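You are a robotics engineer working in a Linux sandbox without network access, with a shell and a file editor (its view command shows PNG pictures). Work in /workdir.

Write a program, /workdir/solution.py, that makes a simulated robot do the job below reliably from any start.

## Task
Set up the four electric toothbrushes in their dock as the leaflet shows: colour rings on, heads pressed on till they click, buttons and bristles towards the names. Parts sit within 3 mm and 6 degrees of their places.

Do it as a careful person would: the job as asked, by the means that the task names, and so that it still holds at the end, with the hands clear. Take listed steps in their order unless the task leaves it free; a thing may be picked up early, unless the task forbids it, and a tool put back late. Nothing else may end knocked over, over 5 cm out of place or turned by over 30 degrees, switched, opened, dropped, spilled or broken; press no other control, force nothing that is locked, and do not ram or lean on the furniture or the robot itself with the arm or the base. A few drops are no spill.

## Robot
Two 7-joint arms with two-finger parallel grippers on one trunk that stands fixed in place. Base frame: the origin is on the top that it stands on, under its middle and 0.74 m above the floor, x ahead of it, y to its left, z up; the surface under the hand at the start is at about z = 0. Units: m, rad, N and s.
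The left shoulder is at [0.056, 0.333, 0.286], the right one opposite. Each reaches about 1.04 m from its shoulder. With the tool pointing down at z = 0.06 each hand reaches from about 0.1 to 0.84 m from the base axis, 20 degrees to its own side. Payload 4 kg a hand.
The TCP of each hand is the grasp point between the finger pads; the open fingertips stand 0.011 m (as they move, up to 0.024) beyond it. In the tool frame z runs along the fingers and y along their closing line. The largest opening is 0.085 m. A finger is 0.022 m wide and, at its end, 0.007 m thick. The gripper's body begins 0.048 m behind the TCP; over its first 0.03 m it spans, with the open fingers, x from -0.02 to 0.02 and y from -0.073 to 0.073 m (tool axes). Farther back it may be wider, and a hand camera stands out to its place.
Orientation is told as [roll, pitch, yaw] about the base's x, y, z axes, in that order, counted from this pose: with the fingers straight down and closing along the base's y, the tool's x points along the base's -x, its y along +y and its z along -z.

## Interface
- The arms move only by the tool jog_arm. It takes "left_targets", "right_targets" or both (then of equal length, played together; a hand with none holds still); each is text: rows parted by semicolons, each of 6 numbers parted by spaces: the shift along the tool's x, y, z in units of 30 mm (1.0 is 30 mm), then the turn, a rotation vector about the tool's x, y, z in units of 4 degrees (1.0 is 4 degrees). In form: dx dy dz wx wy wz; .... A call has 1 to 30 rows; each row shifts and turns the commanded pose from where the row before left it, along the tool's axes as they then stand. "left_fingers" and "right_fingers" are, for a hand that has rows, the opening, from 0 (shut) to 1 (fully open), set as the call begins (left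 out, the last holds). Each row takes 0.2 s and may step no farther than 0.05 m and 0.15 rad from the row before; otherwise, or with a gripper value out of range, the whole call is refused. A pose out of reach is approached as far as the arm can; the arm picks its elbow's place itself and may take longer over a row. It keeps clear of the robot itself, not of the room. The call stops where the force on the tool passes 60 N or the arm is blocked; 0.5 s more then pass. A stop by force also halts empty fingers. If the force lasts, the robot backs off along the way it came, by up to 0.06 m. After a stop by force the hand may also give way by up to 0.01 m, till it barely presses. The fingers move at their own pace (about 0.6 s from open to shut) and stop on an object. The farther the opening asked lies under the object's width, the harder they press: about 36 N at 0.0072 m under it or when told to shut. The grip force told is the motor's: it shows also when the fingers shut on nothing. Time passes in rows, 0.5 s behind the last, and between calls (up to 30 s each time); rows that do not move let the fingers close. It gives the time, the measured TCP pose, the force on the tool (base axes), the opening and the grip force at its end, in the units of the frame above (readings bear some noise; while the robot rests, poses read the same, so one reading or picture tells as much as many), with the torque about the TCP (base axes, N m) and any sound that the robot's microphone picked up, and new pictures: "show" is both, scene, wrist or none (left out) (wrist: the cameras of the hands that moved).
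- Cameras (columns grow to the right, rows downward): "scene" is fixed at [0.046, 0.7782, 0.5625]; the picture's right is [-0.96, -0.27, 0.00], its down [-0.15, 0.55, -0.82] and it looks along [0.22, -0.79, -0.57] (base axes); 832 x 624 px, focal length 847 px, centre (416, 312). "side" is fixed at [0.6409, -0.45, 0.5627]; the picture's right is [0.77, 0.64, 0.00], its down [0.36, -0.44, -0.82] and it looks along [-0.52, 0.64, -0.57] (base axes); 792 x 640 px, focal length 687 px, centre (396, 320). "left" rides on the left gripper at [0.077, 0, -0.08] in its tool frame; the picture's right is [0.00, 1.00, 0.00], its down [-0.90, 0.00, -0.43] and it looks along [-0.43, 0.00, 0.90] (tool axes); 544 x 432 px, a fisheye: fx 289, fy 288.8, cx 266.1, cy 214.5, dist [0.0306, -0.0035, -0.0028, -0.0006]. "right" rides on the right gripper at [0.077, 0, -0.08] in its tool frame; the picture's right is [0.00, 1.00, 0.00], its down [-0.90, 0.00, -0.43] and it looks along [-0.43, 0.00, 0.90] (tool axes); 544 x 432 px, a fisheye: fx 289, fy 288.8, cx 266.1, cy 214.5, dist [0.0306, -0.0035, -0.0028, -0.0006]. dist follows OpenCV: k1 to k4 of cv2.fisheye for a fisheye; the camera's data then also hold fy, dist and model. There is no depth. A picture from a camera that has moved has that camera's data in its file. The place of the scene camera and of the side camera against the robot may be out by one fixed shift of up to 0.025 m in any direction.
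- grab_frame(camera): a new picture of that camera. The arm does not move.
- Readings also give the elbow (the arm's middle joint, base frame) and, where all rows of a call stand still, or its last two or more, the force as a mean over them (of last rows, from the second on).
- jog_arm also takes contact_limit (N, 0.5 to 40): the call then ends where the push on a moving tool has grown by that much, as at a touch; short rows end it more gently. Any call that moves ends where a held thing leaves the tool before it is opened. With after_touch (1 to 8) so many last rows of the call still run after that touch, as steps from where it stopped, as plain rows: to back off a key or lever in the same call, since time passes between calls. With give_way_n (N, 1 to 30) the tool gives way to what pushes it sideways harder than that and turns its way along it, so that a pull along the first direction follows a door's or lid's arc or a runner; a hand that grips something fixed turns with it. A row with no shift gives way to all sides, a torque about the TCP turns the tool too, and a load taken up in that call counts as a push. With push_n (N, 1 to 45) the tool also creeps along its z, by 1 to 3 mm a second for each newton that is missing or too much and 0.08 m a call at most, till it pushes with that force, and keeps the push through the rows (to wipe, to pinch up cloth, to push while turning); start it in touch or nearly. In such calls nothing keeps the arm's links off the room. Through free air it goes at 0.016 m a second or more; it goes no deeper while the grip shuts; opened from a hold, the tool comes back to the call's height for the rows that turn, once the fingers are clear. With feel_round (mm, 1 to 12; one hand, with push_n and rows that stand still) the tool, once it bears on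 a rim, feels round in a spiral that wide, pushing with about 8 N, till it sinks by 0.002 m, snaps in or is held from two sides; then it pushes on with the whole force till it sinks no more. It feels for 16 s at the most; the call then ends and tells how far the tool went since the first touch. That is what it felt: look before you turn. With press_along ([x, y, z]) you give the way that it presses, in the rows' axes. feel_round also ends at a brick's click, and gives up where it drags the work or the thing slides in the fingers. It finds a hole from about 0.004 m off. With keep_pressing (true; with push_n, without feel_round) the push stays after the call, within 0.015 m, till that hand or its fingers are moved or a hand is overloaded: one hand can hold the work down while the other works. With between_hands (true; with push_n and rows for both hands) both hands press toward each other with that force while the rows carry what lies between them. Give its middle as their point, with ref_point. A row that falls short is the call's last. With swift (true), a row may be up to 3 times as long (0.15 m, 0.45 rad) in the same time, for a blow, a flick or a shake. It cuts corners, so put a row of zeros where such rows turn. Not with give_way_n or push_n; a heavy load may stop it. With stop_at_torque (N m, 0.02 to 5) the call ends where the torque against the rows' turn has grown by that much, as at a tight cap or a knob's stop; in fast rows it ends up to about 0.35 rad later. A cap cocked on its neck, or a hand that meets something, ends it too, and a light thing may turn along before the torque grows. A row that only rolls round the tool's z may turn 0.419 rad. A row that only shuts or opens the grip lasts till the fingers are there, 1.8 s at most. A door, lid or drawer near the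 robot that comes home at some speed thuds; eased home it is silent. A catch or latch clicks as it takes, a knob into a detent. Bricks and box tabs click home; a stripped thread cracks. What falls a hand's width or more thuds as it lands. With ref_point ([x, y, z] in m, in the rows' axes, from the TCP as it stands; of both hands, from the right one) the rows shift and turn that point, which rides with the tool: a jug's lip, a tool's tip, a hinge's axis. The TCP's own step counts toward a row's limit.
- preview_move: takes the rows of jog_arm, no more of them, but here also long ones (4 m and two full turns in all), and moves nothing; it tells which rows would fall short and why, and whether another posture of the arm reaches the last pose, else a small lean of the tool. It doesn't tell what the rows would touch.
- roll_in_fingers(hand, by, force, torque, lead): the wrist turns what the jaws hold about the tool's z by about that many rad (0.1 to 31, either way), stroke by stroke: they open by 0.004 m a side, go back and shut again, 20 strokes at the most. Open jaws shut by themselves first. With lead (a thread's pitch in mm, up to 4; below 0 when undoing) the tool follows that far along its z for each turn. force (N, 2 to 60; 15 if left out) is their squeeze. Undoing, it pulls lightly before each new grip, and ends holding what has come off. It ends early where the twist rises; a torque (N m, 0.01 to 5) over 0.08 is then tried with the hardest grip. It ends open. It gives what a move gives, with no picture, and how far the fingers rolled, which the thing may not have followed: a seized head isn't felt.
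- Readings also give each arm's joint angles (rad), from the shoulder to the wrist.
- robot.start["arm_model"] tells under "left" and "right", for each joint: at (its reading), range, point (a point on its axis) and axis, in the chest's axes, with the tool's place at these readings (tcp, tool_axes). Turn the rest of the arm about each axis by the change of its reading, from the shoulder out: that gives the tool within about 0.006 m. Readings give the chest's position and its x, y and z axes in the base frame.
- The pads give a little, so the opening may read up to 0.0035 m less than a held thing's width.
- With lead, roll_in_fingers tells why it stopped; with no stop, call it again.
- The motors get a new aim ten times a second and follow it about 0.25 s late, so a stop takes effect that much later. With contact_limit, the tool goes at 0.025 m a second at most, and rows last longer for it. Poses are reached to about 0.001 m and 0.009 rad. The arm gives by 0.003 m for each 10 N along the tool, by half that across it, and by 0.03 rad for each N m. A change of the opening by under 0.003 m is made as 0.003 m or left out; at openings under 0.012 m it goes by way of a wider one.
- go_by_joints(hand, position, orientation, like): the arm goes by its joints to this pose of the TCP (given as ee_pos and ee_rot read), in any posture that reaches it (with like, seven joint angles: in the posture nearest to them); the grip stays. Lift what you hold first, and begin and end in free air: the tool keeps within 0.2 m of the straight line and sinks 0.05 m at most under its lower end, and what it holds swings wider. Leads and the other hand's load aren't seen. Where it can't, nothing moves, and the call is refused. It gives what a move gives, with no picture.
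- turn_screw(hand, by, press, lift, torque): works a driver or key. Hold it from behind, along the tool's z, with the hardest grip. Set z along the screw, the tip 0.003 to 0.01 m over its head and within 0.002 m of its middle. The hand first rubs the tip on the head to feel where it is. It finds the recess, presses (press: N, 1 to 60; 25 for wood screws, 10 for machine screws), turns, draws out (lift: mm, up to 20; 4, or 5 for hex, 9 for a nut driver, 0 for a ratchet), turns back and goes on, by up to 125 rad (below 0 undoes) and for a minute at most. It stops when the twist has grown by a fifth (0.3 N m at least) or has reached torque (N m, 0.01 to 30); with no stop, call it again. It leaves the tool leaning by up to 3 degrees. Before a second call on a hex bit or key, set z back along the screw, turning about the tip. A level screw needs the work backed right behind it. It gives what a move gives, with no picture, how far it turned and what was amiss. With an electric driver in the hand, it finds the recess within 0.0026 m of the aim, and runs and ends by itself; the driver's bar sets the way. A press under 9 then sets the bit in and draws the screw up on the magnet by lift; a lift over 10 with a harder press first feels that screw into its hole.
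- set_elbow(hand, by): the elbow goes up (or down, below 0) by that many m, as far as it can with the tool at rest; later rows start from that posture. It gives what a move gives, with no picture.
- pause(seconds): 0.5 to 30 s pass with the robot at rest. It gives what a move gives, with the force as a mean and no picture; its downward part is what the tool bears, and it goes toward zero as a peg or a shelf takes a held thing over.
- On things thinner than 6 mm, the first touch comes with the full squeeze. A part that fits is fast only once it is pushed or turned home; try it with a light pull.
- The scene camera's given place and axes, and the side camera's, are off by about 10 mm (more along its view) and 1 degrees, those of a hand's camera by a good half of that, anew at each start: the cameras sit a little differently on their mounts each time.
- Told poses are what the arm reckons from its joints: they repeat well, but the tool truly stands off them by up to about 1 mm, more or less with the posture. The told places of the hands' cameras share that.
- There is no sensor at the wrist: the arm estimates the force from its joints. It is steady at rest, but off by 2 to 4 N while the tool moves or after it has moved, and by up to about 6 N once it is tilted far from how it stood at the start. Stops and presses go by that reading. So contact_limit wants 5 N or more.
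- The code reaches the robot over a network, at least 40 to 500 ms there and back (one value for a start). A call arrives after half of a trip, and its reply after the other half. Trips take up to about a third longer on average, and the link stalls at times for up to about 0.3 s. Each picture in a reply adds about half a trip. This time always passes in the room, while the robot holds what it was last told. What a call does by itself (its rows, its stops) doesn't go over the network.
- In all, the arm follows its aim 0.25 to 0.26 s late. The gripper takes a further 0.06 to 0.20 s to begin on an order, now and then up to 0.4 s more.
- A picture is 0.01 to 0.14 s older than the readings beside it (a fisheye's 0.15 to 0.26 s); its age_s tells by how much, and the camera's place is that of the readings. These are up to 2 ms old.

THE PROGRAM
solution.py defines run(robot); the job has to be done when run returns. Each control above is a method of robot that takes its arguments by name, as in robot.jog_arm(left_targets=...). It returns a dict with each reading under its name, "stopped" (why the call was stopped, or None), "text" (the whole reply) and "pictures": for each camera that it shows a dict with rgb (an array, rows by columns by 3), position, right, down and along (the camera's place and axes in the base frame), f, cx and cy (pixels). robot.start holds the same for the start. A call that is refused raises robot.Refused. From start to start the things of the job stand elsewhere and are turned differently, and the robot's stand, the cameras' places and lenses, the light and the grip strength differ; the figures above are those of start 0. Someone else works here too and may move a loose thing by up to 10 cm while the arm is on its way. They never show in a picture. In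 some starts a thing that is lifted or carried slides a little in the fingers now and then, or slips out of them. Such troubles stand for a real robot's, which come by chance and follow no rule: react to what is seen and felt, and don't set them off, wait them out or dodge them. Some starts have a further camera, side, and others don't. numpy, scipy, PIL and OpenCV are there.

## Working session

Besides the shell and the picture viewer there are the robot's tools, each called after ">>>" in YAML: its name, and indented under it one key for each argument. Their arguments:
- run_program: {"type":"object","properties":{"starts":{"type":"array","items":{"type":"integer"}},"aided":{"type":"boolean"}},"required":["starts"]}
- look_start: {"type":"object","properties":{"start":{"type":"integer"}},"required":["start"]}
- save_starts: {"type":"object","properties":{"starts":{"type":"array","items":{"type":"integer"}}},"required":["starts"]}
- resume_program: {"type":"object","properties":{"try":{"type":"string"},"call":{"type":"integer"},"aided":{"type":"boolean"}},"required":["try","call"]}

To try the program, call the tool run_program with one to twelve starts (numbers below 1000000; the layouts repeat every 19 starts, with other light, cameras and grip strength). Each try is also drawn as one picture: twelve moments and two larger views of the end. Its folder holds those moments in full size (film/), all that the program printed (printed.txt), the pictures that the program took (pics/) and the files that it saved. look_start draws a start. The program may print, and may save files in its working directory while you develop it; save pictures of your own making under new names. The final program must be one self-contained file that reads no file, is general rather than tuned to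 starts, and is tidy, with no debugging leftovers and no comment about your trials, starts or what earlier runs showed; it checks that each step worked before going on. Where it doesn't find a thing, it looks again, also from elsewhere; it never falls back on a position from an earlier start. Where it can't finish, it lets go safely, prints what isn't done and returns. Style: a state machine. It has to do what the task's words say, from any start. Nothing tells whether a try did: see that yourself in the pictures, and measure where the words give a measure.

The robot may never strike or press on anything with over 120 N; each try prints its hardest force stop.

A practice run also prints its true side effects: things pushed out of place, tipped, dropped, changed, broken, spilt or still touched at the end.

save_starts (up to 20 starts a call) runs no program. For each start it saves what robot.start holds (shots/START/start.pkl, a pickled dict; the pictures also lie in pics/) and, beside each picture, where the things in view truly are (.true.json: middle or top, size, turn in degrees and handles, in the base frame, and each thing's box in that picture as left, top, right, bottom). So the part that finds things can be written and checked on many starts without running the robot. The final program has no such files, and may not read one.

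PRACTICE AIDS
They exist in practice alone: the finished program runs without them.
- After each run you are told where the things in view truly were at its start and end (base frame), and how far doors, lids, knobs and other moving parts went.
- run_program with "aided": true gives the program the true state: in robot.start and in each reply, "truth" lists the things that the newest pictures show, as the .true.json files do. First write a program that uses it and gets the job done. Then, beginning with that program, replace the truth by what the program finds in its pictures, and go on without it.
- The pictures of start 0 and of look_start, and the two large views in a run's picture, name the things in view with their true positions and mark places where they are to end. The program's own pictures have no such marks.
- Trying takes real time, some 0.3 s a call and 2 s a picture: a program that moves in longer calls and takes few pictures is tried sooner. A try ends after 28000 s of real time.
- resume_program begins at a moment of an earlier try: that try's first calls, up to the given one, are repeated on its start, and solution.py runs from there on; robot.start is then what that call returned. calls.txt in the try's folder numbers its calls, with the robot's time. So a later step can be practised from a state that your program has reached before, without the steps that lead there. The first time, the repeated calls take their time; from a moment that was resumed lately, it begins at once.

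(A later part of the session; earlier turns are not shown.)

View /workdir/runs/053_start1088/film.png

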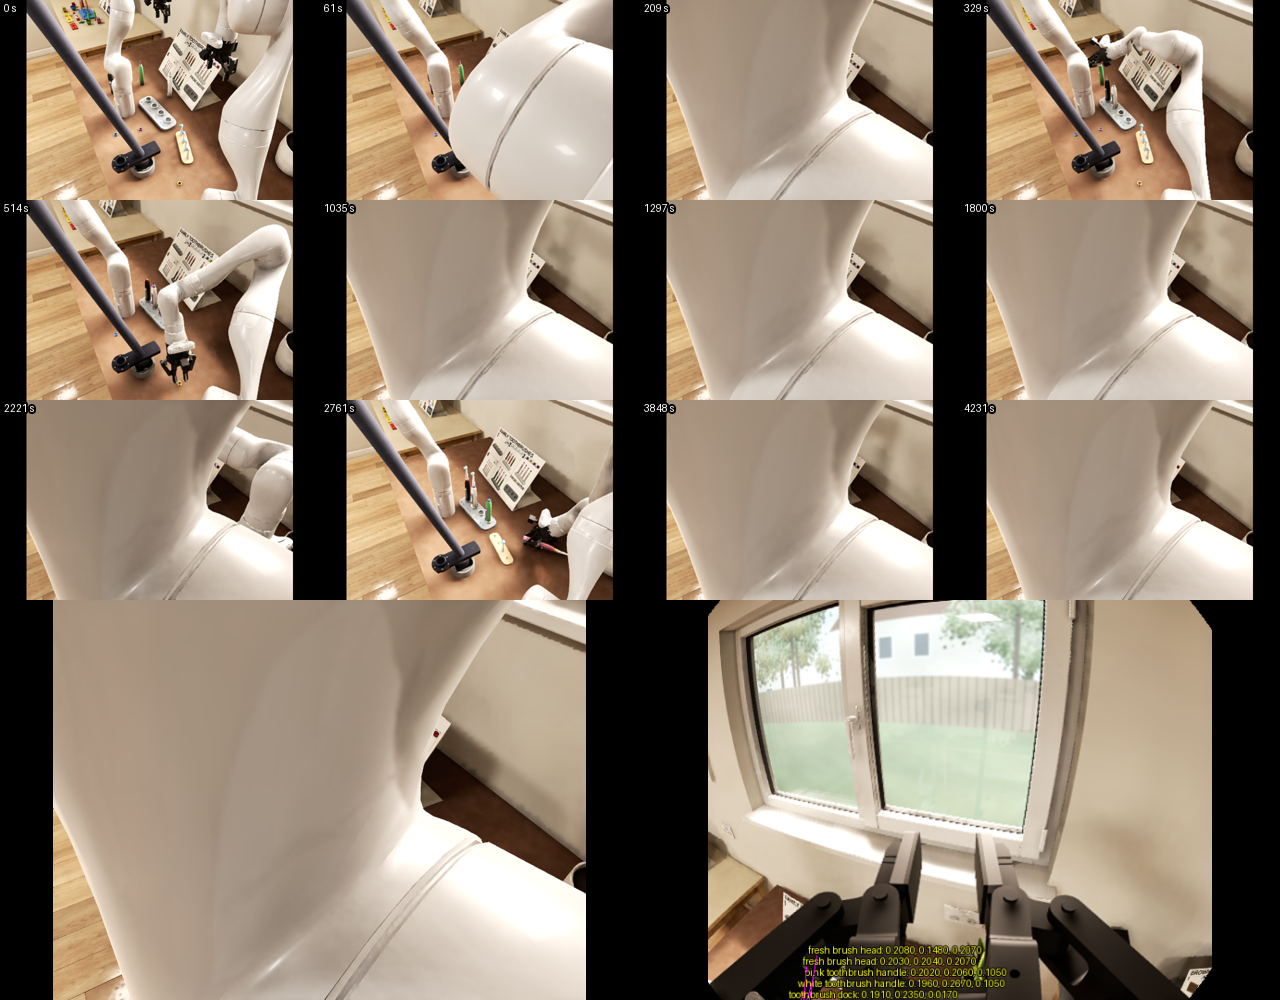

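```bash
cd /workdir; cat src/i_job.py
```

```text
# ---------------------------------------------------------------- the job

State = Enum("State", "SURVEY CHOOSE SEARCH INSPECT CLEAR SWEEP GRASP CARRY INSERT PRESS RELEASE TAMP VERIFY "
                      "RECOVER FINISH END")

MOST_TROUBLES, MOST_LOOKS, MOST_SURVEYS = 60, 10, 14
TOUCH, HARDEST_PUSH = 7, 48
AIMS = 0.0016 * np.concatenate([[0 * UP], circle(6)[[0, 2, 4, 3, 5, 1]], 1.7 * circle(12)[1::2]])


def cheapest(plans):
    return min(plans, key=lambda plan: plan.cost)


class Job:
    """The state machine. Each state is the method of that name, which returns the next state.

    SURVEY -> CHOOSE -> GRASP -> CARRY -> INSERT (-> PRESS) -> RELEASE -> CHOOSE ... -> VERIFY -> FINISH.
    CHOOSE also sends for SEARCH (a part is missing), INSPECT (a handle's front is not known), SWEEP (a fallen part
    cannot be taken where it is), CLEAR (handles keep the hands from a part) and TAMP (a head has not clicked).
    Trouble in any state leads to RECOVER.
    """

    def __init__(self, robot):
        self.hands = [Hand(robot, side) for side in ("left", "right")]
        self.scene = Scene(self.hands)
        self.hand = self.hands[0]
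        self.part = self.plan = self.trapped = None
        self.grip = self.first_grip = None
        self.twist = self.first_width = 0.0
        self.views, self.riders = [], []
        self.surveys = self.troubles = self.put_offs = 0

    def run(self):
        state = State.SURVEY
        while state is not State.END:
            try:
                state = self.step(state)
            except Trouble as trouble:
                print(f"Trouble in {state.name}: {trouble}")
                self.troubles += 1
                self.scene.setbacks += 1
                state = State.RECOVER if self.troubles < MOST_TROUBLES else State.FINISH

    def step(self, state):
        return getattr(self, state.name.lower())()

    # ---- moves and looks that the states share

    def go(self, hand, posture):
        """Takes a hand to a posture, with the other arm out of the way."""
        for other in self.hands:
            if other is not hand and not other.resting:
                self.move(other, other.rest)
        self.move(hand, posture)

    def move(self, hand, posture):
        self.hand = hand
        spheres = hand_spheres(hand.opening)
        if self.scene.held:
            spheres = np.concatenate([spheres, self.part.spheres(self.grip)])
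        hand.travel(posture, self.scene.obstacles(hand, resting=False), spheres)

    def rise(self, height):
        """Draws the working hand up, at a slant if something hangs over it."""
        position, axes = self.hand.pose
        columns = position + np.linspace(0.2, 1, 8)[:, None, None] * height * WAYS_UP
        for space in (self.scene.screens, Space(self.scene.screens, self.scene.others(self.part))):
            room = space.hand_room(columns, axes, hand_spheres(self.hand.opening)).min(0)
            if room[0] > 0:
                break
        self.hand.glide((position + height * WAYS_UP[np.minimum(room, 0).argmax()], axes), step=0.015)

    def see(self, pose=None):
        """A new picture from the working hand, after it has gone to the pose."""
        if pose is None:
            self.hand.look()
        else:
            self.hand.glide(pose, look=True)
        view = self.scene.take(self.hand)
        if self.scene.held:
            self.check_held(view)
        return view

    def see_from_best(self, target, merit, *but):
        """A picture of the target from a place of merit that has not been tried since the last progress, if any."""
        tried = np.array([view.place for view in self.views] + [-UP])

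        def fresh_merit(eyes):
            return merit(eyes) - 0.7 * np.exp(-length(eyes[:, None] - tried).min(1) / 0.06)

        cover = self.scene.cover(*but)
        vantage = cheapest(Vantage(self.scene, hand, target, fresh_merit, cover) for hand in self.hands)
        if math.isinf(vantage.cost):
            return None
        self.go(vantage.hand, vantage.posture)
        self.hand.open_wide()
        self.views = self.views[1 - MOST_LOOKS:] + [self.see()]
        return self.views[-1]

    def all_there(self, view):
        """Tells whether the picture shows the parts where they were; if not, older pictures no longer count."""
        if self.scene.observe(view):
            return True
        self.views = [view]
        return False

    def holding(self):
        return self.hand.opening > 0.004

    def put_down(self):
        """Lowers what is held, if anything, till it touches, and lets it go there."""
        hand, part = self.hand, self.scene.held
        if part:
            hand.glide(raised(hand.pose, -0.005 - part.lowest(compose(hand.pose, self.grip))), step=0.005, touch=TOUCH)
            hand.fingers(self.plan.opening)
            part.pose, part.lost, self.scene.held = compose(hand.pose, self.grip), True, None
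            self.rise(LEAST_RISE)

    def check_held(self, view):
        """Makes sure that the part is still in the fingers, and measures how far it has slid or swung in them."""
        part = self.part
        if not self.holding():
            raise Trouble(f"the {part.name} has left the fingers")
        position, axes = compose(view.tool, self.first_grip)
        pads = view.tool[0] + (FINGERTIP - part.bite) * view.tool[1][:, 2]
        ahead = unit(np.cross(view.tool[1][:, 1], axes[:, 2]))
        frame = np.stack([ahead, np.cross(axes[:, 2], ahead), axes[:, 2]], -1)
        sags, play = part.looseness(self.first_width - self.hand.opening)
        spread = (0.001 if self.plan.lying else 0.0003, 0.001, 0.002, *(np.array(play) / 2 + 1e-4))
        sags = np.outer(sags, axes[:, 2])
        if self.plan.lying:
            sags = np.vstack([sags, 0.004 * axes @ self.plan.origin[1][2]])
        swings = [times * angle * axis for angle, axis in zip(play[:2], frame.T) if angle > 0.02
                  for times in (1, -1, 2, -2)]
        best = 0
        for sag in sags:
            for swing in [0 * UP] + swings:
                pose = pads + turn(swing) @ (position - sag - pads), turn(swing) @ axes
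                fit = Fit(part.outline, pose, [view], spread, 3, None, frame, pads)
                score = fit.strength * (fit.support > 0.3) / (1 + 20 * length(sag - sags[0]) + 2 * length(swing))
                if score > best:
                    best, self.grip = score, compose(undo(view.tool), fit.pose)
        part.pose = compose(view.tool, self.grip)

    # ---- states: finding things

    def survey(self):
        """Looks round with both hands from high up, and finds all things in those pictures."""
        if self.surveys == MOST_SURVEYS:
            return State.FINISH
        shift = (0, 0.15, -0.1, 0.08)[self.surveys % 4]
        self.surveys += 1
        views = []
        for hand in self.hands:
            if hand.pose[0][2] < 0.305:
                hand.glide(raised(hand.pose, 0.31 - hand.pose[0][2]))
            hand.open_wide()
        for hand in sorted(self.hands, key=lambda hand: hand.inward * hand.pose[0][1]):
            side = math.copysign(2.0, hand.joints[6] * hand.chain.signs[6])
            for swing, lean, spins in ((0.3, -0.3, (side, 0, -side)), (1.0, -0.15, (-side, 0, side))):
                for spin in spins:
                    swing_, lean_ = (swing + abs(shift)) * hand.inward, lean + shift
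                    posture = hand.chain.signs * (swing_, lean_, 0, 1.62, 0, 1.32 - lean_, spin)
                    if np.abs(posture - hand.joints)[:6].max() < 0.3:
                        views.append(self.see(hand.chain.forward(posture)[:2]))
                    else:
                        self.go(hand, posture)
                        views.append(self.see())
        if self.scene.dock:
            self.scene.follow_slabs(views)
        elif not self.scene.chart(views):
            print("The dock, the holder or the leaflet was not found; looking again.")
            return State.SURVEY
        spots = self.scene.spots(views)
        for part in self.scene.parts:
            if part.lost:
                self.scene.locate(part, views, spots)
        for handle in self.scene.parts[:4]:
            for view in views:
                if not handle.lost:
                    self.scene.measure(handle, view, 0.003, stays=True)
        return State.CHOOSE

    def search(self):
        """Looks for a missing part, nearest first to where it was last seen, till an aimed look bears out a find."""
        scene, part = self.scene, self.part
        part.tries += 1
        home = scene.holder[0] if isinstance(part, Head) else WORKPLACE
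        last, leeway = (home, 0.5) if part.pose is None else (part.pose[0] * (1, 1, 0), 0.25)
        promise = scene.table * np.exp(-length(CELLS - last) / leeway)
        ground = CELLS + (scene.ground(CELLS)[..., None] + 0.004) * UP
        suspect = None if part.pose is None else part.middle
        aims = []
        for _ in range(MOST_LOOKS):
            aims.append(CELLS.reshape(-1, 3)[promise.argmax()] + 0.04 * UP if suspect is None else suspect)
            promise *= 1 - 0.8 * np.exp(-length(CELLS - aims[-1] * (1, 1, 0)) / 0.1)
            part.lost, suspect = True, None
            view = self.see_from_best(aims[-1], lambda eyes: 0)
            if view is None:
                continue
            seen = view.past(Space(scene.cover(), scene.slabs(0))).sees(ground)
            promise *= 1 - 0.8 * seen * ramp(0.55 - length(ground - view.place), 0.2)
            self.all_there(view)
            scene.follow_slabs(self.views)
            sureness = scene.locate(part, self.views, scene.spots(self.views))
            if not part.lost and length(aims - part.middle).min() > 0.03:
                suspect = part.middle
            elif sureness > 0.35:
                break
        if not part.lost:
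            return State.CHOOSE
        part.missed, part.tries = True, part.tries + 4
        part.doubted.clear()
        self.views.clear()
        return State.SURVEY

    def inspect(self):
        """Looks at a handle from where its front is likeliest to be, and measures all handles in that picture."""
        scene, handle = self.scene, self.part
        odds = (YAWS == 0) if handle.yaw_doubt < 1 else np.exp(handle.votes / 10)
        fronts = apply(handle.pose[1] @ about_z(YAWS), FRONT)
        target = handle.pose[0] + 0.07 * UP

        def merit(eyes):
            facing = np.maximum(unit(eyes - target) @ fronts.T - 0.1, 0) @ odds / length(eyes - target)
            return facing / facing.max()

        handle.looks += 1
        view = self.see_from_best(target, merit, handle)
        if view is None:
            return State.CHOOSE
        self.all_there(view)
        if scene.seated(handle):
            scene.measure_dock(view)
        for each in scene.parts[:4]:
            if not each.lost:
                scene.measure(each, view, stays=each.plumb)
        return State.CHOOSE

    # ---- states: doing the work

    def choose(self):
        """Decides on the next step. A part that a search has not turned up is left till its turn has come."""
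        scene = self.scene
        if self.trapped not in scene.undone() or self.trapped.tries >= MOST_TRIES:
            self.trapped = None
        due = [self.trapped] if self.trapped else scene.due()
        if not due:
            return State.FINISH if scene.undone() else State.VERIFY
        todo = [part for part in due if not part.lost]
        for self.part in scene.parts:
            if self.part.lost and (not self.part.missed or self.part in due and not todo):
                return State.SEARCH
        todo = [part for part in todo if not scene.seated(part)] or todo
        for self.part in todo:
            if isinstance(self.part, Head) and self.part.pressed and scene.seated(self.part):
                return State.TAMP
            if self.part.worth_a_look:
                return State.INSPECT
        strays = [part for part in scene.strays() if part.tries < MOST_TRIES]
        stubborn = [part for part in todo if self.trapped or not part.upright and scene.setbacks % 4 == 3]
        ready = [part for part in todo if self.trapped or not scene.blocked(part)]
        for parts, way in ((stubborn, Removal), ([] if self.trapped else todo, Transfer), (strays, Removal),
                           (strays, Sweeping), (ready, Removal), (ready, Sweeping)):
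            if self.adopt(parts, way):
                return State.SWEEP if way is Sweeping else State.GRASP
        self.part = (ready + strays + todo)[0]
        return State.CLEAR

    def adopt(self, parts, way):
        """Takes up a good plan of that kind for one of the parts; tells whether there is any."""
        plans = []
        for part in parts:
            if not plans or cheapest(plans).cost > 6.5:
                plans += [way(self.scene, hand, part) for hand in self.hands]
        if not plans or math.isinf(cheapest(plans).cost):
            return False
        self.plan = cheapest(plans)
        self.part = self.plan.part
        return True

    def clear(self):
        """Sets aside the nearest handle, if handles are all that keeps the hands from a part that was found twice.

        The part is then fetched out before the handles go back.
        """
        scene, part = self.scene, self.part
        handles = [each for each in scene.parts[:4] if each is not part and not each.lost and each.upright]
        handles = [handle for handle in handles if length((handle.middle - part.middle)[:2]) < 0.2]
        found_twice = any(length(place - part.middle) < 0.015 for place in part.doubted)
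        plans = (way(scene.without(handles), hand, part) for way in (Removal, Sweeping) for hand in self.hands)
        if found_twice and any(plan.cost < math.inf for plan in plans):
            for handle in sorted(handles, key=lambda handle: length(handle.middle - part.middle)):
                if self.adopt([handle], Removal):
                    self.trapped = part
                    return State.GRASP
        part.doubt()
        return State.CHOOSE

    def sighted(self, view, doubt):
        """Measures the part that the hand is coming down on; the answer is like that of Scene.measure."""
        if not self.all_there(view):
            raise Trouble("something is not where it was")
        measured = self.scene.measure(self.part, view, doubt)
        (position, axes), planned = self.plan.pick(), compose(self.plan.origin, self.plan.grip)
        if length(position - planned[0]) > 0.015 or length(turn_of(axes @ planned[1].T)) > 0.45:
            raise Trouble(f"the {self.part.name} is not as it was")
        return measured

    def approach(self):
        """Comes down to just above the part, looking on the way; tells the tool's pose at the part."""
        plan, part, hand = self.plan, self.part, self.plan.hand
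        part.tries += 1
        self.go(hand, plan.top)
        hand.fingers(plan.opening)
        from_afar = self.sighted(self.see(), 0.01)
        pose = plan.pick()
        if not hand.can_reach(pose):
            raise Trouble(f"the {part.name} is out of reach")
        lead = max(max(a[2], b[2]) + radius for a, b, radius in part.capsules(part.pose)) + 0.042 - pose[0][2]
        from_near = self.sighted(self.see(plan.pick(lead)), 0.004)
        if not (from_afar if from_near is None else from_near):
            part.doubt()
            raise Trouble(f"the {part.name} is not plain to see")
        hand.glide(plan.pick(lead))
        return plan.pick()

    def sweep(self):
        """Pushes a fallen part that the fingers cannot get round into the open."""
        plan, part, hand = self.plan, self.part, self.plan.hand
        pose = self.approach()
        if hand.glide(pose, step=0.005, touch=TOUCH):
            if hand.pose[0][2] - pose[0][2] > 0.005:
                part.doubt()
                raise Trouble(f"the hand met something on its way down beside the {part.name}")
            pose = hand.pose
        hand.glide((pose[0] + plan.stroke, pose[1]), step=0.005, touch=2 * TOUCH)
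        part.pose, part.lost = (part.pose[0] + hand.pose[0] - pose[0], part.pose[1]), True
        self.views.clear()
        self.rise(LEAST_RISE)
        return State.CHOOSE

    def grasp(self):
        """Takes the part and lifts it."""
        scene, plan, part, hand = self.scene, self.plan, self.part, self.plan.hand
        pose = self.approach()
        touched = hand.glide(pose, step=0.005, touch=TOUCH + 2)
        if touched and hand.pose[0][2] - pose[0][2] > 0.004 * plan.lying:
            raise Trouble(f"the hand met something on its way down to the {part.name}")
        self.sighted(self.see(), 0.002)
        hand.glide(plan.pick(touched * (hand.pose[0][2] + 0.003 - plan.pick()[0][2])), step=0.005, touch=2 * TOUCH)
        hand.fingers(0)
        if not -0.004 < hand.opening - part.width < 0.006:
            part.doubt()
            raise Trouble(f"the fingers missed the {part.name}")
        self.grip = self.first_grip = compose(undo(hand.pose), part.pose)
        self.first_width, self.put_offs = hand.opening, 0
        self.riders = scene.riders(part)
        for rider in self.riders:
            rider.lost = part.moved_laden = True
        scene.held, plan.origin = part, part.pose
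        part.gripped()
        top = hand.aim[0] + plan.lift, hand.aim[1]
        way_out = unit(plan.lift) if plan.lying or isinstance(part, Ring) else part.pose[1][:, 2]
        hand.glide((hand.aim[0] + 0.025 * way_out, hand.aim[1]), step=0.008)
        self.see(top)
        return State.CARRY

    def carry(self):
        """Takes the held part to above its goal."""
        scene, plan, part, hand = self.scene, self.plan, self.part, self.hand
        handle = scene.parts[part.slot]
        tools = compose(plan.end(YAWS), undo(self.grip))
        space = scene.obstacles(hand) if plan.aside else scene.obstacles(hand, handle)
        station = Station(hand, tools, np.isfinite(plan.twists), plan.goal[0][2], space, hand_spheres(plan.opening))
        cost = station.cost + plan.twists + 2 * scene.blind(raised(tools, 0.03), plan.goal[0], handle)
        cost += 0.1 * np.abs(station.top - hand.joints).sum(1) + scene.whim(cost.shape)
        if math.isinf(cost.min()):
            raise Trouble(f"the {part.name} cannot be put down as it is held")
        self.twist = YAWS[cost.argmin()]
        self.go(hand, station.top[cost.argmin()])
        return State.INSERT

    def seat_pose(self, view):
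        """The tool's pose with the held part at its goal, as the picture tells it."""
        scene, plan, part = self.scene, self.plan, self.part
        self.all_there(view)
        if not plan.aside:
            handle = scene.parts[part.slot]
            there = scene.measure_dock(view) is not False and (part is handle or scene.seated(handle))
            if not there or length(scene.goal(part)[0] - plan.goal[0]) > 0.015:
                raise Trouble(f"the place for the {part.name} is not where it was")
            if part is not handle:
                scene.measure_seated(handle, view)
            plan.goal = scene.goal(part)
        return compose(plan.end(self.twist), undo(self.grip))

    def insert(self):
        """Lowers the held part till it touches; if that is too high up, it is lifted and aimed anew.

        So is a head that gets right down unpressed: it is beside its shaft. A head goes on only while the fingers
        still hold its disc squarely, as that alone sets the way its bristles face.
        """
        plan, part, hand = self.plan, self.part, self.hand
        pose = self.seat_pose(self.see())
        head = isinstance(part, Head) and not plan.aside
        if not hand.can_reach(pose):
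            raise Trouble(f"the place for the {part.name} is out of reach")
        sags, _ = part.looseness(self.first_width - hand.opening)
        above, snug = part.entry + max(0.012, max(sags) + 0.004), 0.04 if plan.aside else part.snug
        for offset in AIMS:
            pose = self.seat_pose(self.see(raised(pose, above)))
            shifted = pose[0] + offset, pose[1]
            hand.glide(raised(shifted, above - 0.004), step=0.005)
            slid = length(self.grip[0] - self.first_grip[0])
            if head and (slid > 0.02 or abs(hand.opening - self.first_width) > 0.00025):
                raise Trouble(f"the {part.name} has shifted in the fingers")
            arrived = hand.glide(raised(shifted, -0.012 - max(slid, -min(sags))), step=0.0025, touch=TOUCH)
            gap = hand.pose[0][2] - pose[0][2]
            beside = head and gap < 0.002
            if arrived and gap < snug and not beside and self.holding():
                return State.PRESS if head else State.RELEASE
            hand.glide(raised(hand.aim, above - gap), step=0.01)
        raise Trouble(f"the {part.name} does not go in")

    def press(self):
        """Pushes the head down its shaft until it clicks, or slides in the fingers."""
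        hand, head = self.hand, self.part
        foot = compose(hand.pose, self.grip)[0][2]
        head.pressed = True
        head.home = hand.push_home(hand.pose[0][2] - foot + self.plan.goal[0][2] - 0.003, HARDEST_PUSH)
        return State.RELEASE

    def release(self):
        """Lets go, draws back, and checks that the part stands where it was put."""
        scene, plan, part, hand = self.scene, self.plan, self.part, self.hand
        position, axes = plan.end(self.twist)
        held = compose(hand.pose, self.grip)
        if not plan.lying:
            axes = about_z(yaw_of(held[1]))
        if isinstance(part, Head) and not (part.home or plan.aside):
            position = position + np.clip(held[0][2] - position[2], 0.005, 0.015) * UP
        hand.fingers(plan.opening)
        scene.held = None
        if plan.lying:
            part.settle((position, axes))
        part.released((position, axes))
        for rider in self.riders:
            rider.settle((position + rider.seat * axes[:, 2], axes))
        for each in (part, *self.riders):
            each.lost = plan.aside
        if part is self.trapped:
            self.trapped = None
        scene.setbacks = scene.setbacks + 1 if plan.aside else 0
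        self.views.clear()
        hand.glide(raised(hand.aim, 0.02), step=0.01)
        self.all_there(self.see(raised(hand.aim, LEAST_RISE - 0.02)))
        return State.CHOOSE

    def tamp(self):
        """Presses a head home that has not clicked, with the shut fingers on its top."""
        scene, head = self.scene, self.part
        head.tries += 1
        plan = cheapest(Tamping(scene, hand, head) for hand in self.hands)
        if math.isinf(plan.cost):
            raise Trouble(f"the {head.name} is out of reach")
        hand = plan.hand
        self.go(hand, plan.top)
        view = self.see()
        if not self.all_there(view):
            raise Trouble("something is not where it was")
        scene.measure_dock(view)
        pose = compose(scene.goal(head), plan.grip)
        hand.fingers(0)
        hand.glide(raised(pose, 0.03))
        if not hand.glide(raised(pose, -0.005), step=0.0025, touch=TOUCH):
            head.lost = True
            raise Trouble(f"the {head.name} was not felt")
        head.home = hand.push_home(pose[0][2] - 0.005, HARDEST_PUSH) or hand.pose[0][2] - pose[0][2] < 0.002
        hand.glide(raised(pose, 0.06))
        return State.CHOOSE

    def verify(self):
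        """Looks at the finished dock from its front."""
        scene = self.scene
        target, front = scene.dock[0] + 0.14 * UP, scene.dock[1] @ FRONT
        view = self.see_from_best(target, lambda eyes: unit((eyes - target) * (1, 1, 0)) @ front, *scene.parts)
        if view is None:
            return State.FINISH
        for handle in scene.parts[:4]:
            handle.lost = scene.measure(handle, view, 0.003, stays=True) is False
        self.all_there(view)
        return State.CHOOSE if any(part.lost for part in scene.parts) else State.FINISH

    # ---- states: when things go wrong, and the end

    def recover(self):
        """Takes stock of the fingers, rises clear, and sets aside a part that is still held.

        After a run of setbacks, all that is not yet done is looked for anew.
        """
        scene, part, hand = self.scene, self.part, self.hand
        hand.wait()
        self.views.clear()
        if scene.held and not self.holding():
            below = compose(hand.pose, self.grip)[0] * (1, 1, 0), np.eye(3)
            over_seat = length((below[0] - scene.goal(part)[0])[:2]) < 0.02
            part.pose, part.lost, scene.held = scene.goal(part) if over_seat else below, True, None
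        if not scene.held and part and hand.opening < part.opening - 0.004:
            hand.fingers(part.opening)
        lowest = compose(hand.pose, self.grip)[0][2] if scene.held else hand.pose[0][2] - FINGERTIP
        if lowest < CRUISE + 0.06:
            self.rise(np.clip(CRUISE - lowest, 0.06, LEAST_RISE + 0.03))
        if scene.held and self.put_offs < 4:
            self.put_offs += 1
            self.plan.set_aside(scene)
            return State.CARRY
        self.put_down()
        if scene.dock and scene.setbacks % 6:
            return State.CHOOSE
        for part in scene.undone():
            part.lost = True
        return State.SURVEY

    def finish(self):
        """Sets down what is still held, puts the arms to rest, and tells what is not done."""
        scene, hand = self.scene, self.hand
        try:
            self.put_down()
            self.go(hand, hand.rest)
        except Trouble as trouble:
            print(f"The arms are not at rest: {trouble}")
        undone = [part.name for part in scene.undone()]
        print("Not done: " + ", ".join(undone) if undone else "All four toothbrushes are set up.")
        return State.END


def run(robot):
    Job(robot).run()
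```

```bash
cd /workdir; cat src/a_head.py src/c_hand.py
```

```text
"""Sets up four electric toothbrushes in their dock: handles, then colour rings, then heads.

Lengths are in metres, angles in radians, poses are (position, axes) in the base frame.
A part's z runs up its axis from its foot; its front (button, bristles, names) faces its -y.
"""
import copy
import math
from enum import Enum

import cv2
import numpy as np
from scipy import ndimage
from scipy.spatial.transform import Rotation

# ---------------------------------------------------------------- the product, as on the leaflet

BRUSHES = (("black", "red"), ("white", "purple"), ("pink", "yellow"), ("green", "blue"))

DOCK_HALF = (0.1275, 0.045)
DOCK_TOP, RIM_TOP = 0.020, 0.034
SOCKETS = np.array([[(k - 1.5) * 0.06, 0.008, DOCK_TOP] for k in range(4)])
DOTS = SOCKETS + [-0.014, -0.036, 0.0]
HOLDER_HALF = (0.085, 0.025)
HOLDER_TOP = 0.012
PEGS = np.array([[(k - 1.5) * 0.04, 0.0, HOLDER_TOP] for k in range(4)])
LEAFLET_HALF, LEAFLET_DEPTH, LEAFLET_TOP = 0.21, 0.155, 0.265

SHOULDER, NECK_TOP, SHAFT_TOP = 0.140, 0.148, 0.170
PANEL_FOOT, PANEL_TOP, PANEL_ANGLE = 0.029, 0.101, 0.663
BUTTON, BUTTON_RADIUS = np.array([0.0, -0.0145, 0.088]), 0.0049
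RING_HEIGHT, RING_OUTER, RING_INNER = 0.008, 0.0084, 0.0063
HEAD_LENGTH, DISC_AT, DISC_RADIUS = 0.077, 0.070, 0.007
HANDLE_PROFILE = ((0.0, 0.0135), (0.110, 0.0135), (0.126, 0.0125), (SHOULDER, 0.009))
TUFT_PROFILE = ((-0.003, DISC_RADIUS), (0.0036, DISC_RADIUS), (0.0044, 0.006), (0.011, 0.006))
HEAD_PROFILE = ((0.0, 0.007), (0.020, 0.0065), (0.050, 0.0036), (0.063, 0.0036))

# ---------------------------------------------------------------- geometry

UP = np.array([0.0, 0.0, 1.0])
FRONT = np.array([0.0, -1.0, 0.0])
WORKPLACE = np.array([0.3, 0.0, 0.0])
TOOL_DOWN = np.diag([-1.0, 1.0, -1.0])
RANDOM = np.random.default_rng(0)


def turn(vector):
    """Rotation matrices for rotation vectors."""
    vector = np.asarray(vector, float)
    return Rotation.from_rotvec(vector.reshape(-1, 3)).as_matrix().reshape(vector.shape[:-1] + (3, 3))


def turn_of(matrix):
    """Rotation vectors for rotation matrices."""
    return Rotation.from_matrix(matrix.reshape(-1, 3, 3)).as_rotvec().reshape(matrix.shape[:-1])


def about_y(angle):
    return turn(np.multiply.outer(angle, [0.0, 1.0, 0.0]))


def about_z(angle):
    return turn(np.multiply.outer(angle, UP))


def tool_axes(yaw, pitch):
    """The tool pointing down, its fingers swung ahead by pitch, then turned by yaw."""
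    return about_z(yaw) @ about_y(-np.asarray(pitch)) @ TOOL_DOWN


def apply(matrix, vector):
    return (matrix @ np.asarray(vector)[..., None])[..., 0]


def inverse(matrix):
    return np.swapaxes(matrix, -1, -2)


def compose(pose, local):
    """A pose that is given in another pose's frame."""
    return pose[0] + apply(pose[1], local[0]), pose[1] @ local[1]


def undo(pose):
    return -apply(inverse(pose[1]), pose[0]), inverse(pose[1])


def raised(pose, height):
    return pose[0] + height * UP, pose[1]


def length(vector):
    return np.linalg.norm(vector, axis=-1)


def unit(vector):
    return vector / (length(vector)[..., None] + 1e-12)


def wrap(angle):
    return (angle + math.pi) % (2 * math.pi) - math.pi


def yaw_of(axes):
    return math.atan2(axes[1, 0] - axes[0, 1], axes[0, 0] + axes[1, 1])


def frame_along(way):
    """Axes whose z points that way, and whose x is level."""
    level = unit(np.cross(UP, way) + [1e-7, 0, 0])
    return np.stack([level, np.cross(way, level), way], -1)


def grid(*ranges):
    """Every combination of the values, one per row."""
    return np.stack(np.meshgrid(*ranges, indexing="ij"), -1).reshape(-1, len(ranges))


def every(firsts, seconds):
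    """Every pair of one of the firsts and one of the seconds, as two arrays."""
    first, second = grid(np.arange(len(firsts)), np.arange(len(seconds))).T
    return np.asarray(firsts)[first], np.asarray(seconds)[second]


def circle(count):
    angle = np.arange(count) * 2 * math.pi / count
    return np.stack([np.cos(angle), np.sin(angle), np.zeros(count)], -1)


class Trouble(Exception):
    """A step that did not work out."""


class Refusal(Trouble):
    """A move that the robot would not make."""

# ---------------------------------------------------------------- motion

class Hand:
    """One arm with its gripper and camera."""

    def __init__(self, robot, side):
        self.robot, self.side = robot, side
        self.chain = Chain(robot.start, side)
        self.inward = -1 if side == "left" else 1
        self.rest = np.array([0.3 * self.inward, -0.4, 0, 0.4, 0, 1.6, 0]) * self.chain.signs
        self.resting = False
        self.mount = np.zeros(3), np.eye(3)
        self.table_tint = np.array([0.31, -0.29, 4.6])
        self.offsets = []
        self.note(robot.start)
        self.aim = self.pose

    def note(self, reply):
        """Takes in the readings of a reply; poses are told in the frame that the camera's place is told in."""
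        read = {key[len(self.side) + 1:]: value for key, value in reply.items() if key.startswith(self.side + "_")}
        self.joints = np.array(read["joint angles"])
        self.opening = read["width"]
        self.force = np.array(read.get("mean force", read["force"]))
        self.clicked = any(line.startswith("heard") and ("snap" in line or "click" in line)
                           for line in reply.get("text", "").splitlines())
        position = np.array(read["ee_pos"])
        axes = Rotation.from_euler("xyz", read["ee_rot"]).as_matrix() @ TOOL_DOWN
        picture = reply.get("pictures", {}).get(self.side)
        if picture is not None:
            self.view = View(picture, self)
            seen_position, seen_axes = self.view.tool
            self.offsets.append([*(seen_position - position), *turn_of(seen_axes @ axes.T)])
        offset = np.median(self.offsets[-9:], 0) if self.offsets else np.zeros(6)
        self.pose = position + offset[:3], turn(offset[3:]) @ axes

    def _rows(self, pose, step):
        start, start_axes = self.aim
        shift, spin = pose[0] - start, turn_of(start_axes.T @ pose[1])
        count = max(1, math.ceil(length(shift) / step), math.ceil(length(spin) / min(0.14, 6 * step)))
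        return [[*shift @ start_axes @ turn(spin * i / count) / count / 0.03, *np.degrees(spin / count) / 4]
                for i in range(count)]

    def _targets(self, rows):
        return {self.side + "_targets": "; ".join(" ".join(f"{value:.5f}" for value in row) for row in rows)}

    def _call(self, control, **arguments):
        """Tells whether the call ended at a touch that it was to stop at; any other stop is trouble."""
        try:
            reply = control(**arguments)
        except self.robot.Refused as refusal:
            raise Refusal(f"a move was refused: {refusal}") from None
        self.note(reply)
        stopped = reply["stopped"]
        if stopped:
            self.aim = self.pose
            if not ("contact_limit" in arguments and "asked" in stopped):
                raise Trouble(stopped)
        return bool(stopped)

    def can_reach(self, pose):
        return "fall short" not in self.robot.preview_move(**self._targets(self._rows(pose, 0.045)))["text"]

    def glide(self, pose, step=0.035, touch=None, look=False):
        """Goes straight to a pose. With touch, ends at that force and tells whether it did."""
        rows = self._rows(pose, step) + [[0] * 6] * (3 if look else 0)
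        for i in range(0, len(rows), 30):
            options = {"contact_limit": touch} if touch else {}
            if look and i + 30 >= len(rows):
                options["show"] = "wrist"
            if self._call(self.robot.jog_arm, **self._targets(rows[i:i + 30]), **options):
                return True
        astray = length(self.pose[0] - pose[0]) > 0.002 or length(turn_of(self.pose[1].T @ pose[1])) > 0.02
        self.aim = self.pose if astray else pose
        return False

    def wait(self):
        self._call(self.robot.jog_arm, **self._targets([[0] * 6] * 3))

    def look(self):
        self._call(self.robot.jog_arm, **self._targets([[0] * 6] * 2), show="wrist")

    def fingers(self, opening):
        self._call(self.robot.jog_arm, **self._targets([[0] * 6]), **{self.side + "_fingers": opening / OPEN})

    def open_wide(self):
        if self.opening < OPEN - 0.001:
            self.fingers(OPEN)

    def push_home(self, floor, force):
        """Pushes straight down in small steps, up to that force or down to that height; tells whether it clicked."""
        start, unloaded = self.pose[0], self.force[2]
        clicked = self.clicked
        while not clicked and self.force[2] - unloaded < force and self.pose[0][2] > floor:
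            drift = (self.pose[0] - start) * (1, 1, 0)
            goal = self.aim[0] - 0.6 * drift - 0.002 * UP, self.aim[1]
            self._call(self.robot.jog_arm, **self._targets(self._rows(goal, 0.001) + [[0] * 6] * 2))
            self.aim, clicked = goal, self.clicked
        eased = raised(self.aim, 0.0003 * max(self.force[2] - unloaded, 0))
        self._call(self.robot.jog_arm, **self._targets(self._rows(eased, 0.004)))
        self.aim = eased
        return clicked

    def travel(self, goal, space, spheres):
        """Goes to a posture by a clear way that keeps as high over the table as its ends allow."""
        tips, tools, _, _ = self.chain.forward(np.array([self.joints, goal]))
        lowest = (tips[:, 2:] + tools[:, 2] @ spheres[:, :3].T - spheres[:, 3]).min()
        space = Space(space)
        space.add_box(np.zeros(3), np.eye(3), (2, 2, min(lowest - 0.015, CRUISE - 0.025)))
        stops = self.chain.route(self.joints, goal, space, spheres)
        self.resting = False
        for start, end in zip(stops, stops[1:]):
            self._swing(start, end)
        if length(self.pose[0] - tips[1]) > 0.02:
            raise Trouble("the arm did not get where it was sent")
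        self.resting = goal is self.rest

    def _swing(self, start, end):
        """Goes along a line in joint space, in legs along which the tool goes nearly straight.

        A long leg that the robot refuses is halved; a short one is done as a glide.
        """
        tips, tools, _, _ = self.chain.forward(np.linspace(start, end, 13))
        sags = min(tips[0, 2], tips[-1, 2]) - tips[:, 2].min() > 0.02
        if length(tips - np.linspace(tips[0], tips[-1], 13)).max() < 0.1 and not sags:
            angles = Rotation.from_matrix(tools[-1] @ TOOL_DOWN).as_euler("xyz")
            try:
                self._call(self.robot.go_by_joints, hand=self.side, position=tips[-1].tolist(),
                           orientation=angles.tolist(), like=end.tolist())
                self.aim = self.pose
                return
            except Refusal:
                if np.abs(end - start).max() < 0.7:
                    self.glide((tips[-1], tools[-1]))
                    return
        self._swing(start, (start + end) / 2)
        self._swing((start + end) / 2, end)
```

```bash
cd /workdir; sed -n 1,330p src/h_scene.py
```

```text
# ---------------------------------------------------------------- the scene

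LEANS = 0.17 * circle(12)
MOST_TRIES = 20


def camera_mast():
    mast = Space()
    mast.add_capsule((0, 0, 0.09), (-0.17, 0, 0.8), 0.018)
    mast.add_capsule((0, 0, 0.01), (0, 0, 0.02), 0.045)
    mast.add_box((-0.0175, 0, 0.075), np.eye(3), (0.0925, 0.03, 0.025))
    return mast


class Scene:
    """What is known of the table and the things on it."""

    def __init__(self, hands):
        self.hands = hands
        self.parts = [kind(slot) for kind in (Handle, Ring, Head) for slot in range(4)]
        self.held, self.ignored = None, []
        self.setbacks = 0
        self.dock = self.holder = self.table = None
        self.screens = camera_mast()
        self.room = Space()
        self.room.add_box((0.6, 0, 0), np.eye(3), (0.45, 1, 0.27))
        self.room.add_box((0.9, 0, 0), np.eye(3), (0.33, 1, 0.55))

    # ---- solid things

    def slabs(self, lowered=0.004):
        """The dock and the holder, a little lower than they are, so that the fingertips may come down to them."""
        space = Space()
        if self.dock:
            space.add_box(*self.dock, (*DOCK_HALF, DOCK_TOP - lowered))
            space.add_box(*self.holder, (*HOLDER_HALF, HOLDER_TOP - lowered))
            for socket in SOCKETS:
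                for half in ((0.018, 0.007), (0.007, 0.018), (0.014, 0.014)):
                    space.add_box(*compose(self.dock, (socket, np.eye(3))), (*half, RIM_TOP - DOCK_TOP))
            for peg in compose(self.holder, (PEGS, np.eye(3)))[0]:
                space.add_capsule(peg, peg + 0.014 * UP, 0.003)
        return space

    def others(self, *but):
        """The parts that stand about, but for the given ones."""
        return self.cover(self.held, *self.ignored, *but)

    def cover(self, *but):
        """The parts, held or not, that may hide the given ones."""
        return Space(*(part.solid(part.pose) for part in self.parts if not part.lost and part not in but))

    def without(self, handles):
        """The scene as it would be with those handles gone."""
        scene = copy.copy(self)
        scene.ignored = [part for handle in handles for part in (handle, *self.riders(handle))]
        return scene

    def obstacles(self, hand, *but, resting=True):
        """All that the hand has to keep clear of, with the other arm at rest or as it stands.

        A lost part that has not been searched for may have fallen into its seat. The hands do not go behind the mast.
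        """
        space = Space(self.screens, self.room, self.slabs(), self.others(*but))
        space.add_box((-0.6, 0, 0), np.eye(3), (0.45, 0.15, 1.5))
        for part in self.parts:
            if part.lost and not part.missed and self.dock and (not part.seat or self.seated(self.parts[part.slot])):
                seat = compose(self.dock, (SOCKETS[part.slot] + (part.seat + max(part.perches)) * UP, np.eye(3)))
                space = Space(space, part.solid(seat))
        other, = (each for each in self.hands if each is not hand)
        for start, end, radius in other.chain.links(other.rest if resting and not other.resting else other.joints):
            space.add_capsule(start, end, radius + 0.02 * (start[2] > 0.1))
        return space

    def columns(self):
        space = Space(self.screens)
        for hand in self.hands:
            space.add_capsule(*hand.chain.links(hand.rest)[0])
        return space

    # ---- taking in pictures

    def take(self, hand):
        """The hand's newest picture, with a note of what stood in its way."""
        view = hand.view
        view.arms = Space()
        for each in self.hands:
            for link in each.chain.links(each.joints)[:4 if each is hand else 6]:
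                view.arms.add_capsule(*link)
        view.screen(Space(view.arms, self.screens))
        return view

    def chart(self, views):
        """Finds the furniture, and how the cameras sit on the hands; tells whether all was found."""
        for hand in self.hands:
            sight_fingers([view for view in views if view.hand is hand])
        dock = find_dock(views, None, calibrating=True)
        leaflet, holder = find_leaflet(views, None), dock and find_holder(views, None, dock)
        if not (dock and leaflet and holder):
            return False
        self.dock, self.holder = dock, holder
        slope = np.array([0, LEAFLET_DEPTH, LEAFLET_TOP])
        tilt = turn((math.atan2(LEAFLET_TOP, LEAFLET_DEPTH), 0, 0))
        self.screens = camera_mast()
        self.screens.add_box(*compose(leaflet, (slope / 2 - 0.004 * tilt[:, 2], tilt)),
                             (LEAFLET_HALF, length(slope) / 2, 0.004))
        self.screens.add_box(*compose(leaflet, (-0.1 * FRONT, np.eye(3))), (LEAFLET_HALF, 0.1, 0.004))
        for view in views:
            view.screen(Space(view.arms, self.screens))
        self._chart_room(views, leaflet)
        return True

    def _chart_room(self, views, leaflet):
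        """Notes the table, the wall behind it, and whatever else covers much of it, which is taken to be tall."""
        share, count = top_view(views, "table", 0.0)
        bare = largest_patch((share * count > 0.8) & (share > 0.3))
        way, far = find_wall(bare, leaflet)
        across, behind, _ = np.moveaxis((CELLS - leaflet[0]) @ leaflet[1], -1, 0)
        tall = ~bare & (CELLS @ way > far - 0.35) & (Space(self.columns(), self.slabs()).distance(CELLS) > 0.06)
        tall &= (np.abs(across) > LEAFLET_HALF + 0.12) | (behind > 0.3)
        tall = cv2.morphologyEx(tall.astype(np.uint8), cv2.MORPH_OPEN, disc(0.035)) > 0
        gap = ndimage.distance_transform_edt(~tall) * CELL - 0.025
        reach = np.min([length(CELLS - hand.chain.foot) for hand in self.hands], 0)
        self.table = hull_of(bare) & (CELLS @ way < far - 0.02) & ~tall & (reach < 0.8)
        self.room = Space()
        self.room.fields = [lambda points: far - 0.01 - points @ way,
                            lambda points: np.maximum(gap[cell_of(points)], points[:, 2] - 0.55)]

    def ground(self, points):
        """The height of the table, the holder, the dock or a socket's rim under each point."""
        height = np.zeros(points.shape[:-1])
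        blocks = [(self.holder, HOLDER_HALF, 0.018, HOLDER_TOP), (self.dock, DOCK_HALF, 0.027, DOCK_TOP)]
        blocks += [(compose(self.dock, (socket, np.eye(3))), (0.0186, 0.0186), 0.0186, RIM_TOP) for socket in SOCKETS]
        for (position, axes), half, corner, top in blocks:
            beyond = np.abs((points - position) @ axes[:, :2]) - half + corner
            height[length(np.maximum(beyond, 0)) < corner] = top
        return height

    def laid(self, part, middles, yaws):
        """The poses in which the part lies on its two highest supports, with its middle over each point."""
        ways = about_z(yaws)[..., 0]
        steps = np.append(np.linspace(-1, -0.1, 6) * part.balance, np.linspace(0.1, 1, 6) * (part.span - part.balance))
        bulk = np.array(part.bulk)
        radii = np.interp(steps + part.balance, bulk[:, :2].ravel(), np.repeat(bulk[:, 2], 2))
        lift = self.ground(middles[:, None] + steps[:, None] * ways[:, None]) + radii
        behind, ahead = grid(np.arange(6), np.arange(6, 12)).T
        slope = (lift[:, ahead] - lift[:, behind]) / (steps[ahead] - steps[behind])
        height = lift[:, behind] - slope * steps[behind]
        best = np.arange(len(ways)), (height - 1e-3 * np.abs(slope)).argmax(1)
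        axes = frame_along(unit(ways + np.outer(slope[best].clip(-0.5, 0.5), UP)))
        return np.column_stack([middles[:, :2], height[best]]) - part.balance * axes[..., 2], axes

    def spots(self, views):
        """The places on the table, the dock and the holder where something may be."""
        share, count = top_view(views, "table", 0.0)
        odd = cv2.dilate(((share < 0.55) & (count > 0)).astype(np.uint8), disc(0.005)) > 0
        spots = CELLS[odd & self.table]
        spots = spots[np.minimum(self.columns().distance(spots), self.columns().distance(spots + 0.04 * UP)) > 0.005]
        return spots + np.outer(self.ground(spots), UP)

    def locate(self, part, views, spots):
        """Looks for a lost part in the seats made for it, on the table, on the dock and on the holder.

        Tells how sure the find is, from 0 to 1.
        """
        last, fallen = part.pose, part.pose is not None or part.tries > 1
        seen = [view.past(self.cover(part, self.parts[part.slot])) for view in views]
        found = [(0, None)]
        for odds, poses in self._seats(part, fallen):
            found += [(odds * sureness, pose) for sureness, pose in self._candidates(part, seen, *poses, alone=False)]
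        for odds, seen, poses in self._haunts(part, views, spots, fallen):
            if max(sureness for sureness, _ in found) > (0.6 if fallen else 0.45):
                break
            found += [(odds * sureness, pose) for sureness, pose in self._candidates(part, seen, *poses)]
        sureness, pose = max(found, key=lambda candidate: candidate[0])
        if sureness > 0.12:
            part.settle(pose)
            part.views, part.missed = views[-3:], False
        else:
            part.pose, part.lost = last, True
        return sureness

    def _seats(self, part, fallen):
        """The odds and the poses of the part on a peg, in a socket or on its handle, where it may also lean."""
        handle = self.parts[part.slot]
        if isinstance(part, Head):
            yield 1.0, every(compose(self.holder, (PEGS, np.eye(3)))[0], self.holder[1] @ about_z([0, math.pi]))
        if fallen and (part is handle or not handle.lost):
            places, axes = compose(self.dock, (SOCKETS, np.eye(3))) if part is handle else compose(
                handle.pose, (on_axis(*part.perches) + part.seat * UP, np.eye(3)))
            stances = axes @ about_z(part.rolls)
            yield 1.0, every(places, stances)
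            yield 0.75 if part is handle else 1.0, every(places, np.concatenate(turn(LEANS)[:, None] @ stances))

    def _haunts(self, part, views, spots, fallen):
        """Where else the part may be: the odds, the pictures as they count there, and the poses."""
        dots = Space()
        for dot in compose(self.dock, (DOTS, np.eye(3)))[0]:
            dots.add_capsule(dot, dot + 0.001 * UP, 0.005)
        on_table, on_slab, lying = part.odds
        for odds, level, cover in ((on_table, spots[:, 2] == 0, self.slabs(0.001)), (on_slab, spots[:, 2] > 0, dots)):
            seen = [view.past(Space(self.cover(part), cover)) for view in views]
            yield odds, seen, every(spots[level], about_z(part.rolls))
        if fallen:
            seen = [view.past(Space(self.cover(part), dots, self.slabs(0.008))) for view in views]
            positions, axes = self.laid(part, *every(spots, np.radians(np.arange(0, 180, 10))))
            colours, table = part.lying_probes
            ends = positions[:, None] + table[[0, 2], :3] @ inverse(axes)
            like = sum(likeness(view.tints(ends), colours[0]) * view.sees(ends) for view in seen).max(1)
            yield lying, seen, (positions[like > 0.4], axes[like > 0.4])

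    def _candidates(self, part, views, positions, axes, alone=True):
        """The likeliest of the poses, refined, each with how sure it is (0 to 1)."""
        def score(positions, axes):
            total, shown = part.resemblance(views, positions, axes, upright, alone=alone)
            return total / (shown + 0.15 * len(views) + 0.1)

        if not len(positions):
            return []
        upright, middles = axes[0, 2, 2] > 0.9, positions + part.balance * axes[..., 2]
        trust = 0.6 ** sum(length(middles - place) < 0.03 for place in part.doubted) * np.ones(len(middles))
        scores = trust * np.concatenate([score(positions[i:i + 5000], axes[i:i + 5000])
                                         for i in range(0, len(positions), 5000)])
        nearby = grid(*[np.arange(-2, 3) * CELL / 4] * 2, [0.0]) * alone
        found = []
        while len(found) < 6 and scores.max() > max([0.08] + [1.2 * sureness for sureness, _ in found]):
            best = scores.argmax()
            finer = score(positions[best] + nearby, axes[best])
            part.settle((positions[best] + nearby[finer > 0.95 * finer.max()].mean(0), axes[best]))
            fit = self.fit(part, views, 0.006)
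            found.append((trust[best] * finer.max() * fit.support * part.likelihood(views, fit.pose), fit.pose))
            scores[length((middles - middles[best])[:, :2]) < 0.025] = 0
        return found

    def fit(self, part, views, doubt):
        """The part's pose where it rests, as the pictures' edges tell it."""
        reach = np.clip(250 * doubt / min(length(view.place - part.middle) for view in views), 2, 10)
        cover = Space(self.cover(part), self.columns())
        if not part.upright:
            return self._fit_lying(part, views, doubt, reach, cover)
        if isinstance(part, Head) and part.pose[0][2] > SHOULDER:
            return self._fit_perched(part, views, reach, cover)
        lean = 0.003 if part.plumb else 0.05
        spread = doubt, doubt, 0.0005, lean, lean, part.roll_doubt
        fits = []
        for shift in (0 * UP, *(doubt * circle(6))):
            pose = part.pose[0] + shift, part.pose[1]
            fits.append(Fit(part.outline, pose, views, spread, reach, cover, pivot=part.middle + shift))
            if fits[0].support > 0.55:
                break
        return max(fits, key=lambda fit: fit.strength * (1.15 if fit is fits[0] else 1))

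    def _fit_perched(self, head, views, reach, cover):
        """Tries a head that is on its shaft leaning every way."""
        position = np.append(self.goal(head)[0][:2], head.pose[0][2])
        leans = turn(np.concatenate([[0 * UP], 0.07 * circle(6), 0.15 * circle(12)]))
        spread = 0.0007, 0.0007, 0.002, 0.03, 0.03, head.roll_doubt
        return max((Fit(head.outline, (position, axes), views, spread, min(reach, 4), cover)
                    for axes in (head.pose[1], *leans @ about_z(yaw_of(head.pose[1])))), key=head.merit)

    def _fit_lying(self, part, views, doubt, reach, cover):
        """Tries a lying part slid along and rolled, and either way round unless it is well known.

        Pictures from several sides may also tell that it leans on something other than the dock or the holder.
        """
        def attempt(pose, rise):
            spread = doubt, rise, doubt, rise / part.balance, 0.03 + 0.4 * doubt / part.balance, part.roll_doubt
            return Fit(part.outline, pose, views, spread, reach, cover, frame_along(pose[1][:, 2]),
                       pose[0] + part.balance * pose[1][:, 2])

        way = part.pose[1][:, 2]
        slides, flips = grid(np.array([0, -0.08, 0.08]) * part.span, [0, math.pi] if doubt > 0.003 else [0]).T
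        positions, frames = self.laid(part, part.middle + np.outer(slides, way), math.atan2(way[1], way[0]) + flips)
        rises = 0.001 + 0.15 * np.abs(positions[:, 2] + part.balance * frames[:, 2, 2] - part.radius)
        best = max((attempt((position, axes @ about_z(roll)), rise)
                    for position, axes, rise in zip(positions, frames, rises) for roll in part.rolls[::3]),
                   key=part.merit)
        if len(views) > 1:
            free = max((attempt(pose, 0.008) for pose in (part.pose, best.pose)), key=part.merit)
            if part.merit(free) > 1.2 * part.merit(best) and part.lowest(free.pose) > -0.002:
                return free
        return best

    def measure(self, part, view, doubt=0.006, stays=False):
        """Refines the part's pose, or with stays only its turn; tells whether the picture bore the part out.

        The answer is None where the picture shows too little of it, or too pale edges, to tell.
        """
        views = [view] if part.upright else part.views[-2:] + [view]
        fit = self.fit(part, views, doubt)
        newest = fit.agrees[len(fit.agrees) - len(fit.edges[-1].points):]
        if newest.sum() < max(20, 0.35 * len(newest)):
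            pale = isinstance(part, Head) and part.upright and self._colours(part, view) > 0.6
            return False if len(newest) > 40 and not pale else None
        part.views = views
        if not stays:
            part.pose = fit.pose
        if isinstance(part, Handle) and part.upright:
            part.read_front(view, fit.pose[0], self.cover(part))
        elif isinstance(part, Head) and part.upright:
            part.roll_doubt = max(fit.doubt[5], 0.06)
        return True

    def measure_dock(self, view):
        """Refines the dock's pose on one picture, or finds it anew; the answer is like that of measure."""
        fit = Fit(lambda eye: np.concatenate([dock_outline(eye), dock_body_outline(eye)]), self.dock, [view],
                  (0.004, 0.004, 0.0003, 0.001, 0.001, 0.02), 5, self.cover())
        dock = fit.pose if fit.support > 0.35 and fit.count > 20 else find_dock([view], self.cover())
        self._move_dock(dock or self.dock)
        return True if dock else False if fit.shown > 90 else None

    def _move_dock(self, dock):
        """Notes the dock's new pose; what is seated in it goes along."""
        motion = compose(dock, undo(self.dock))
        for part in [part for part in self.parts if self.seated(part) and part is not self.held]:
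            part.pose = compose(motion, part.pose)
        self.dock = dock

    def measure_seated(self, handle, view):
        """Refines where a handle stands within the little play that its socket leaves it."""
        socket = self.goal(handle)[0]
        handle.pose = Fit(handle_outline, (socket, about_z(yaw_of(handle.pose[1]))), [view],
                          (0.0007, 0.0007, 0.0003, 0.002, 0.002, 1e-4), 2.5, self.cover(handle)).pose

    def follow_slabs(self, views):
        """Finds the dock and the holder anew if the pictures show that they are not where they were."""
        if self._gone(dock_outline, self.dock, views):
            self._move_dock(find_dock(views, self.cover()) or self.dock)
        if self._gone(holder_outline, self.holder, views):
```

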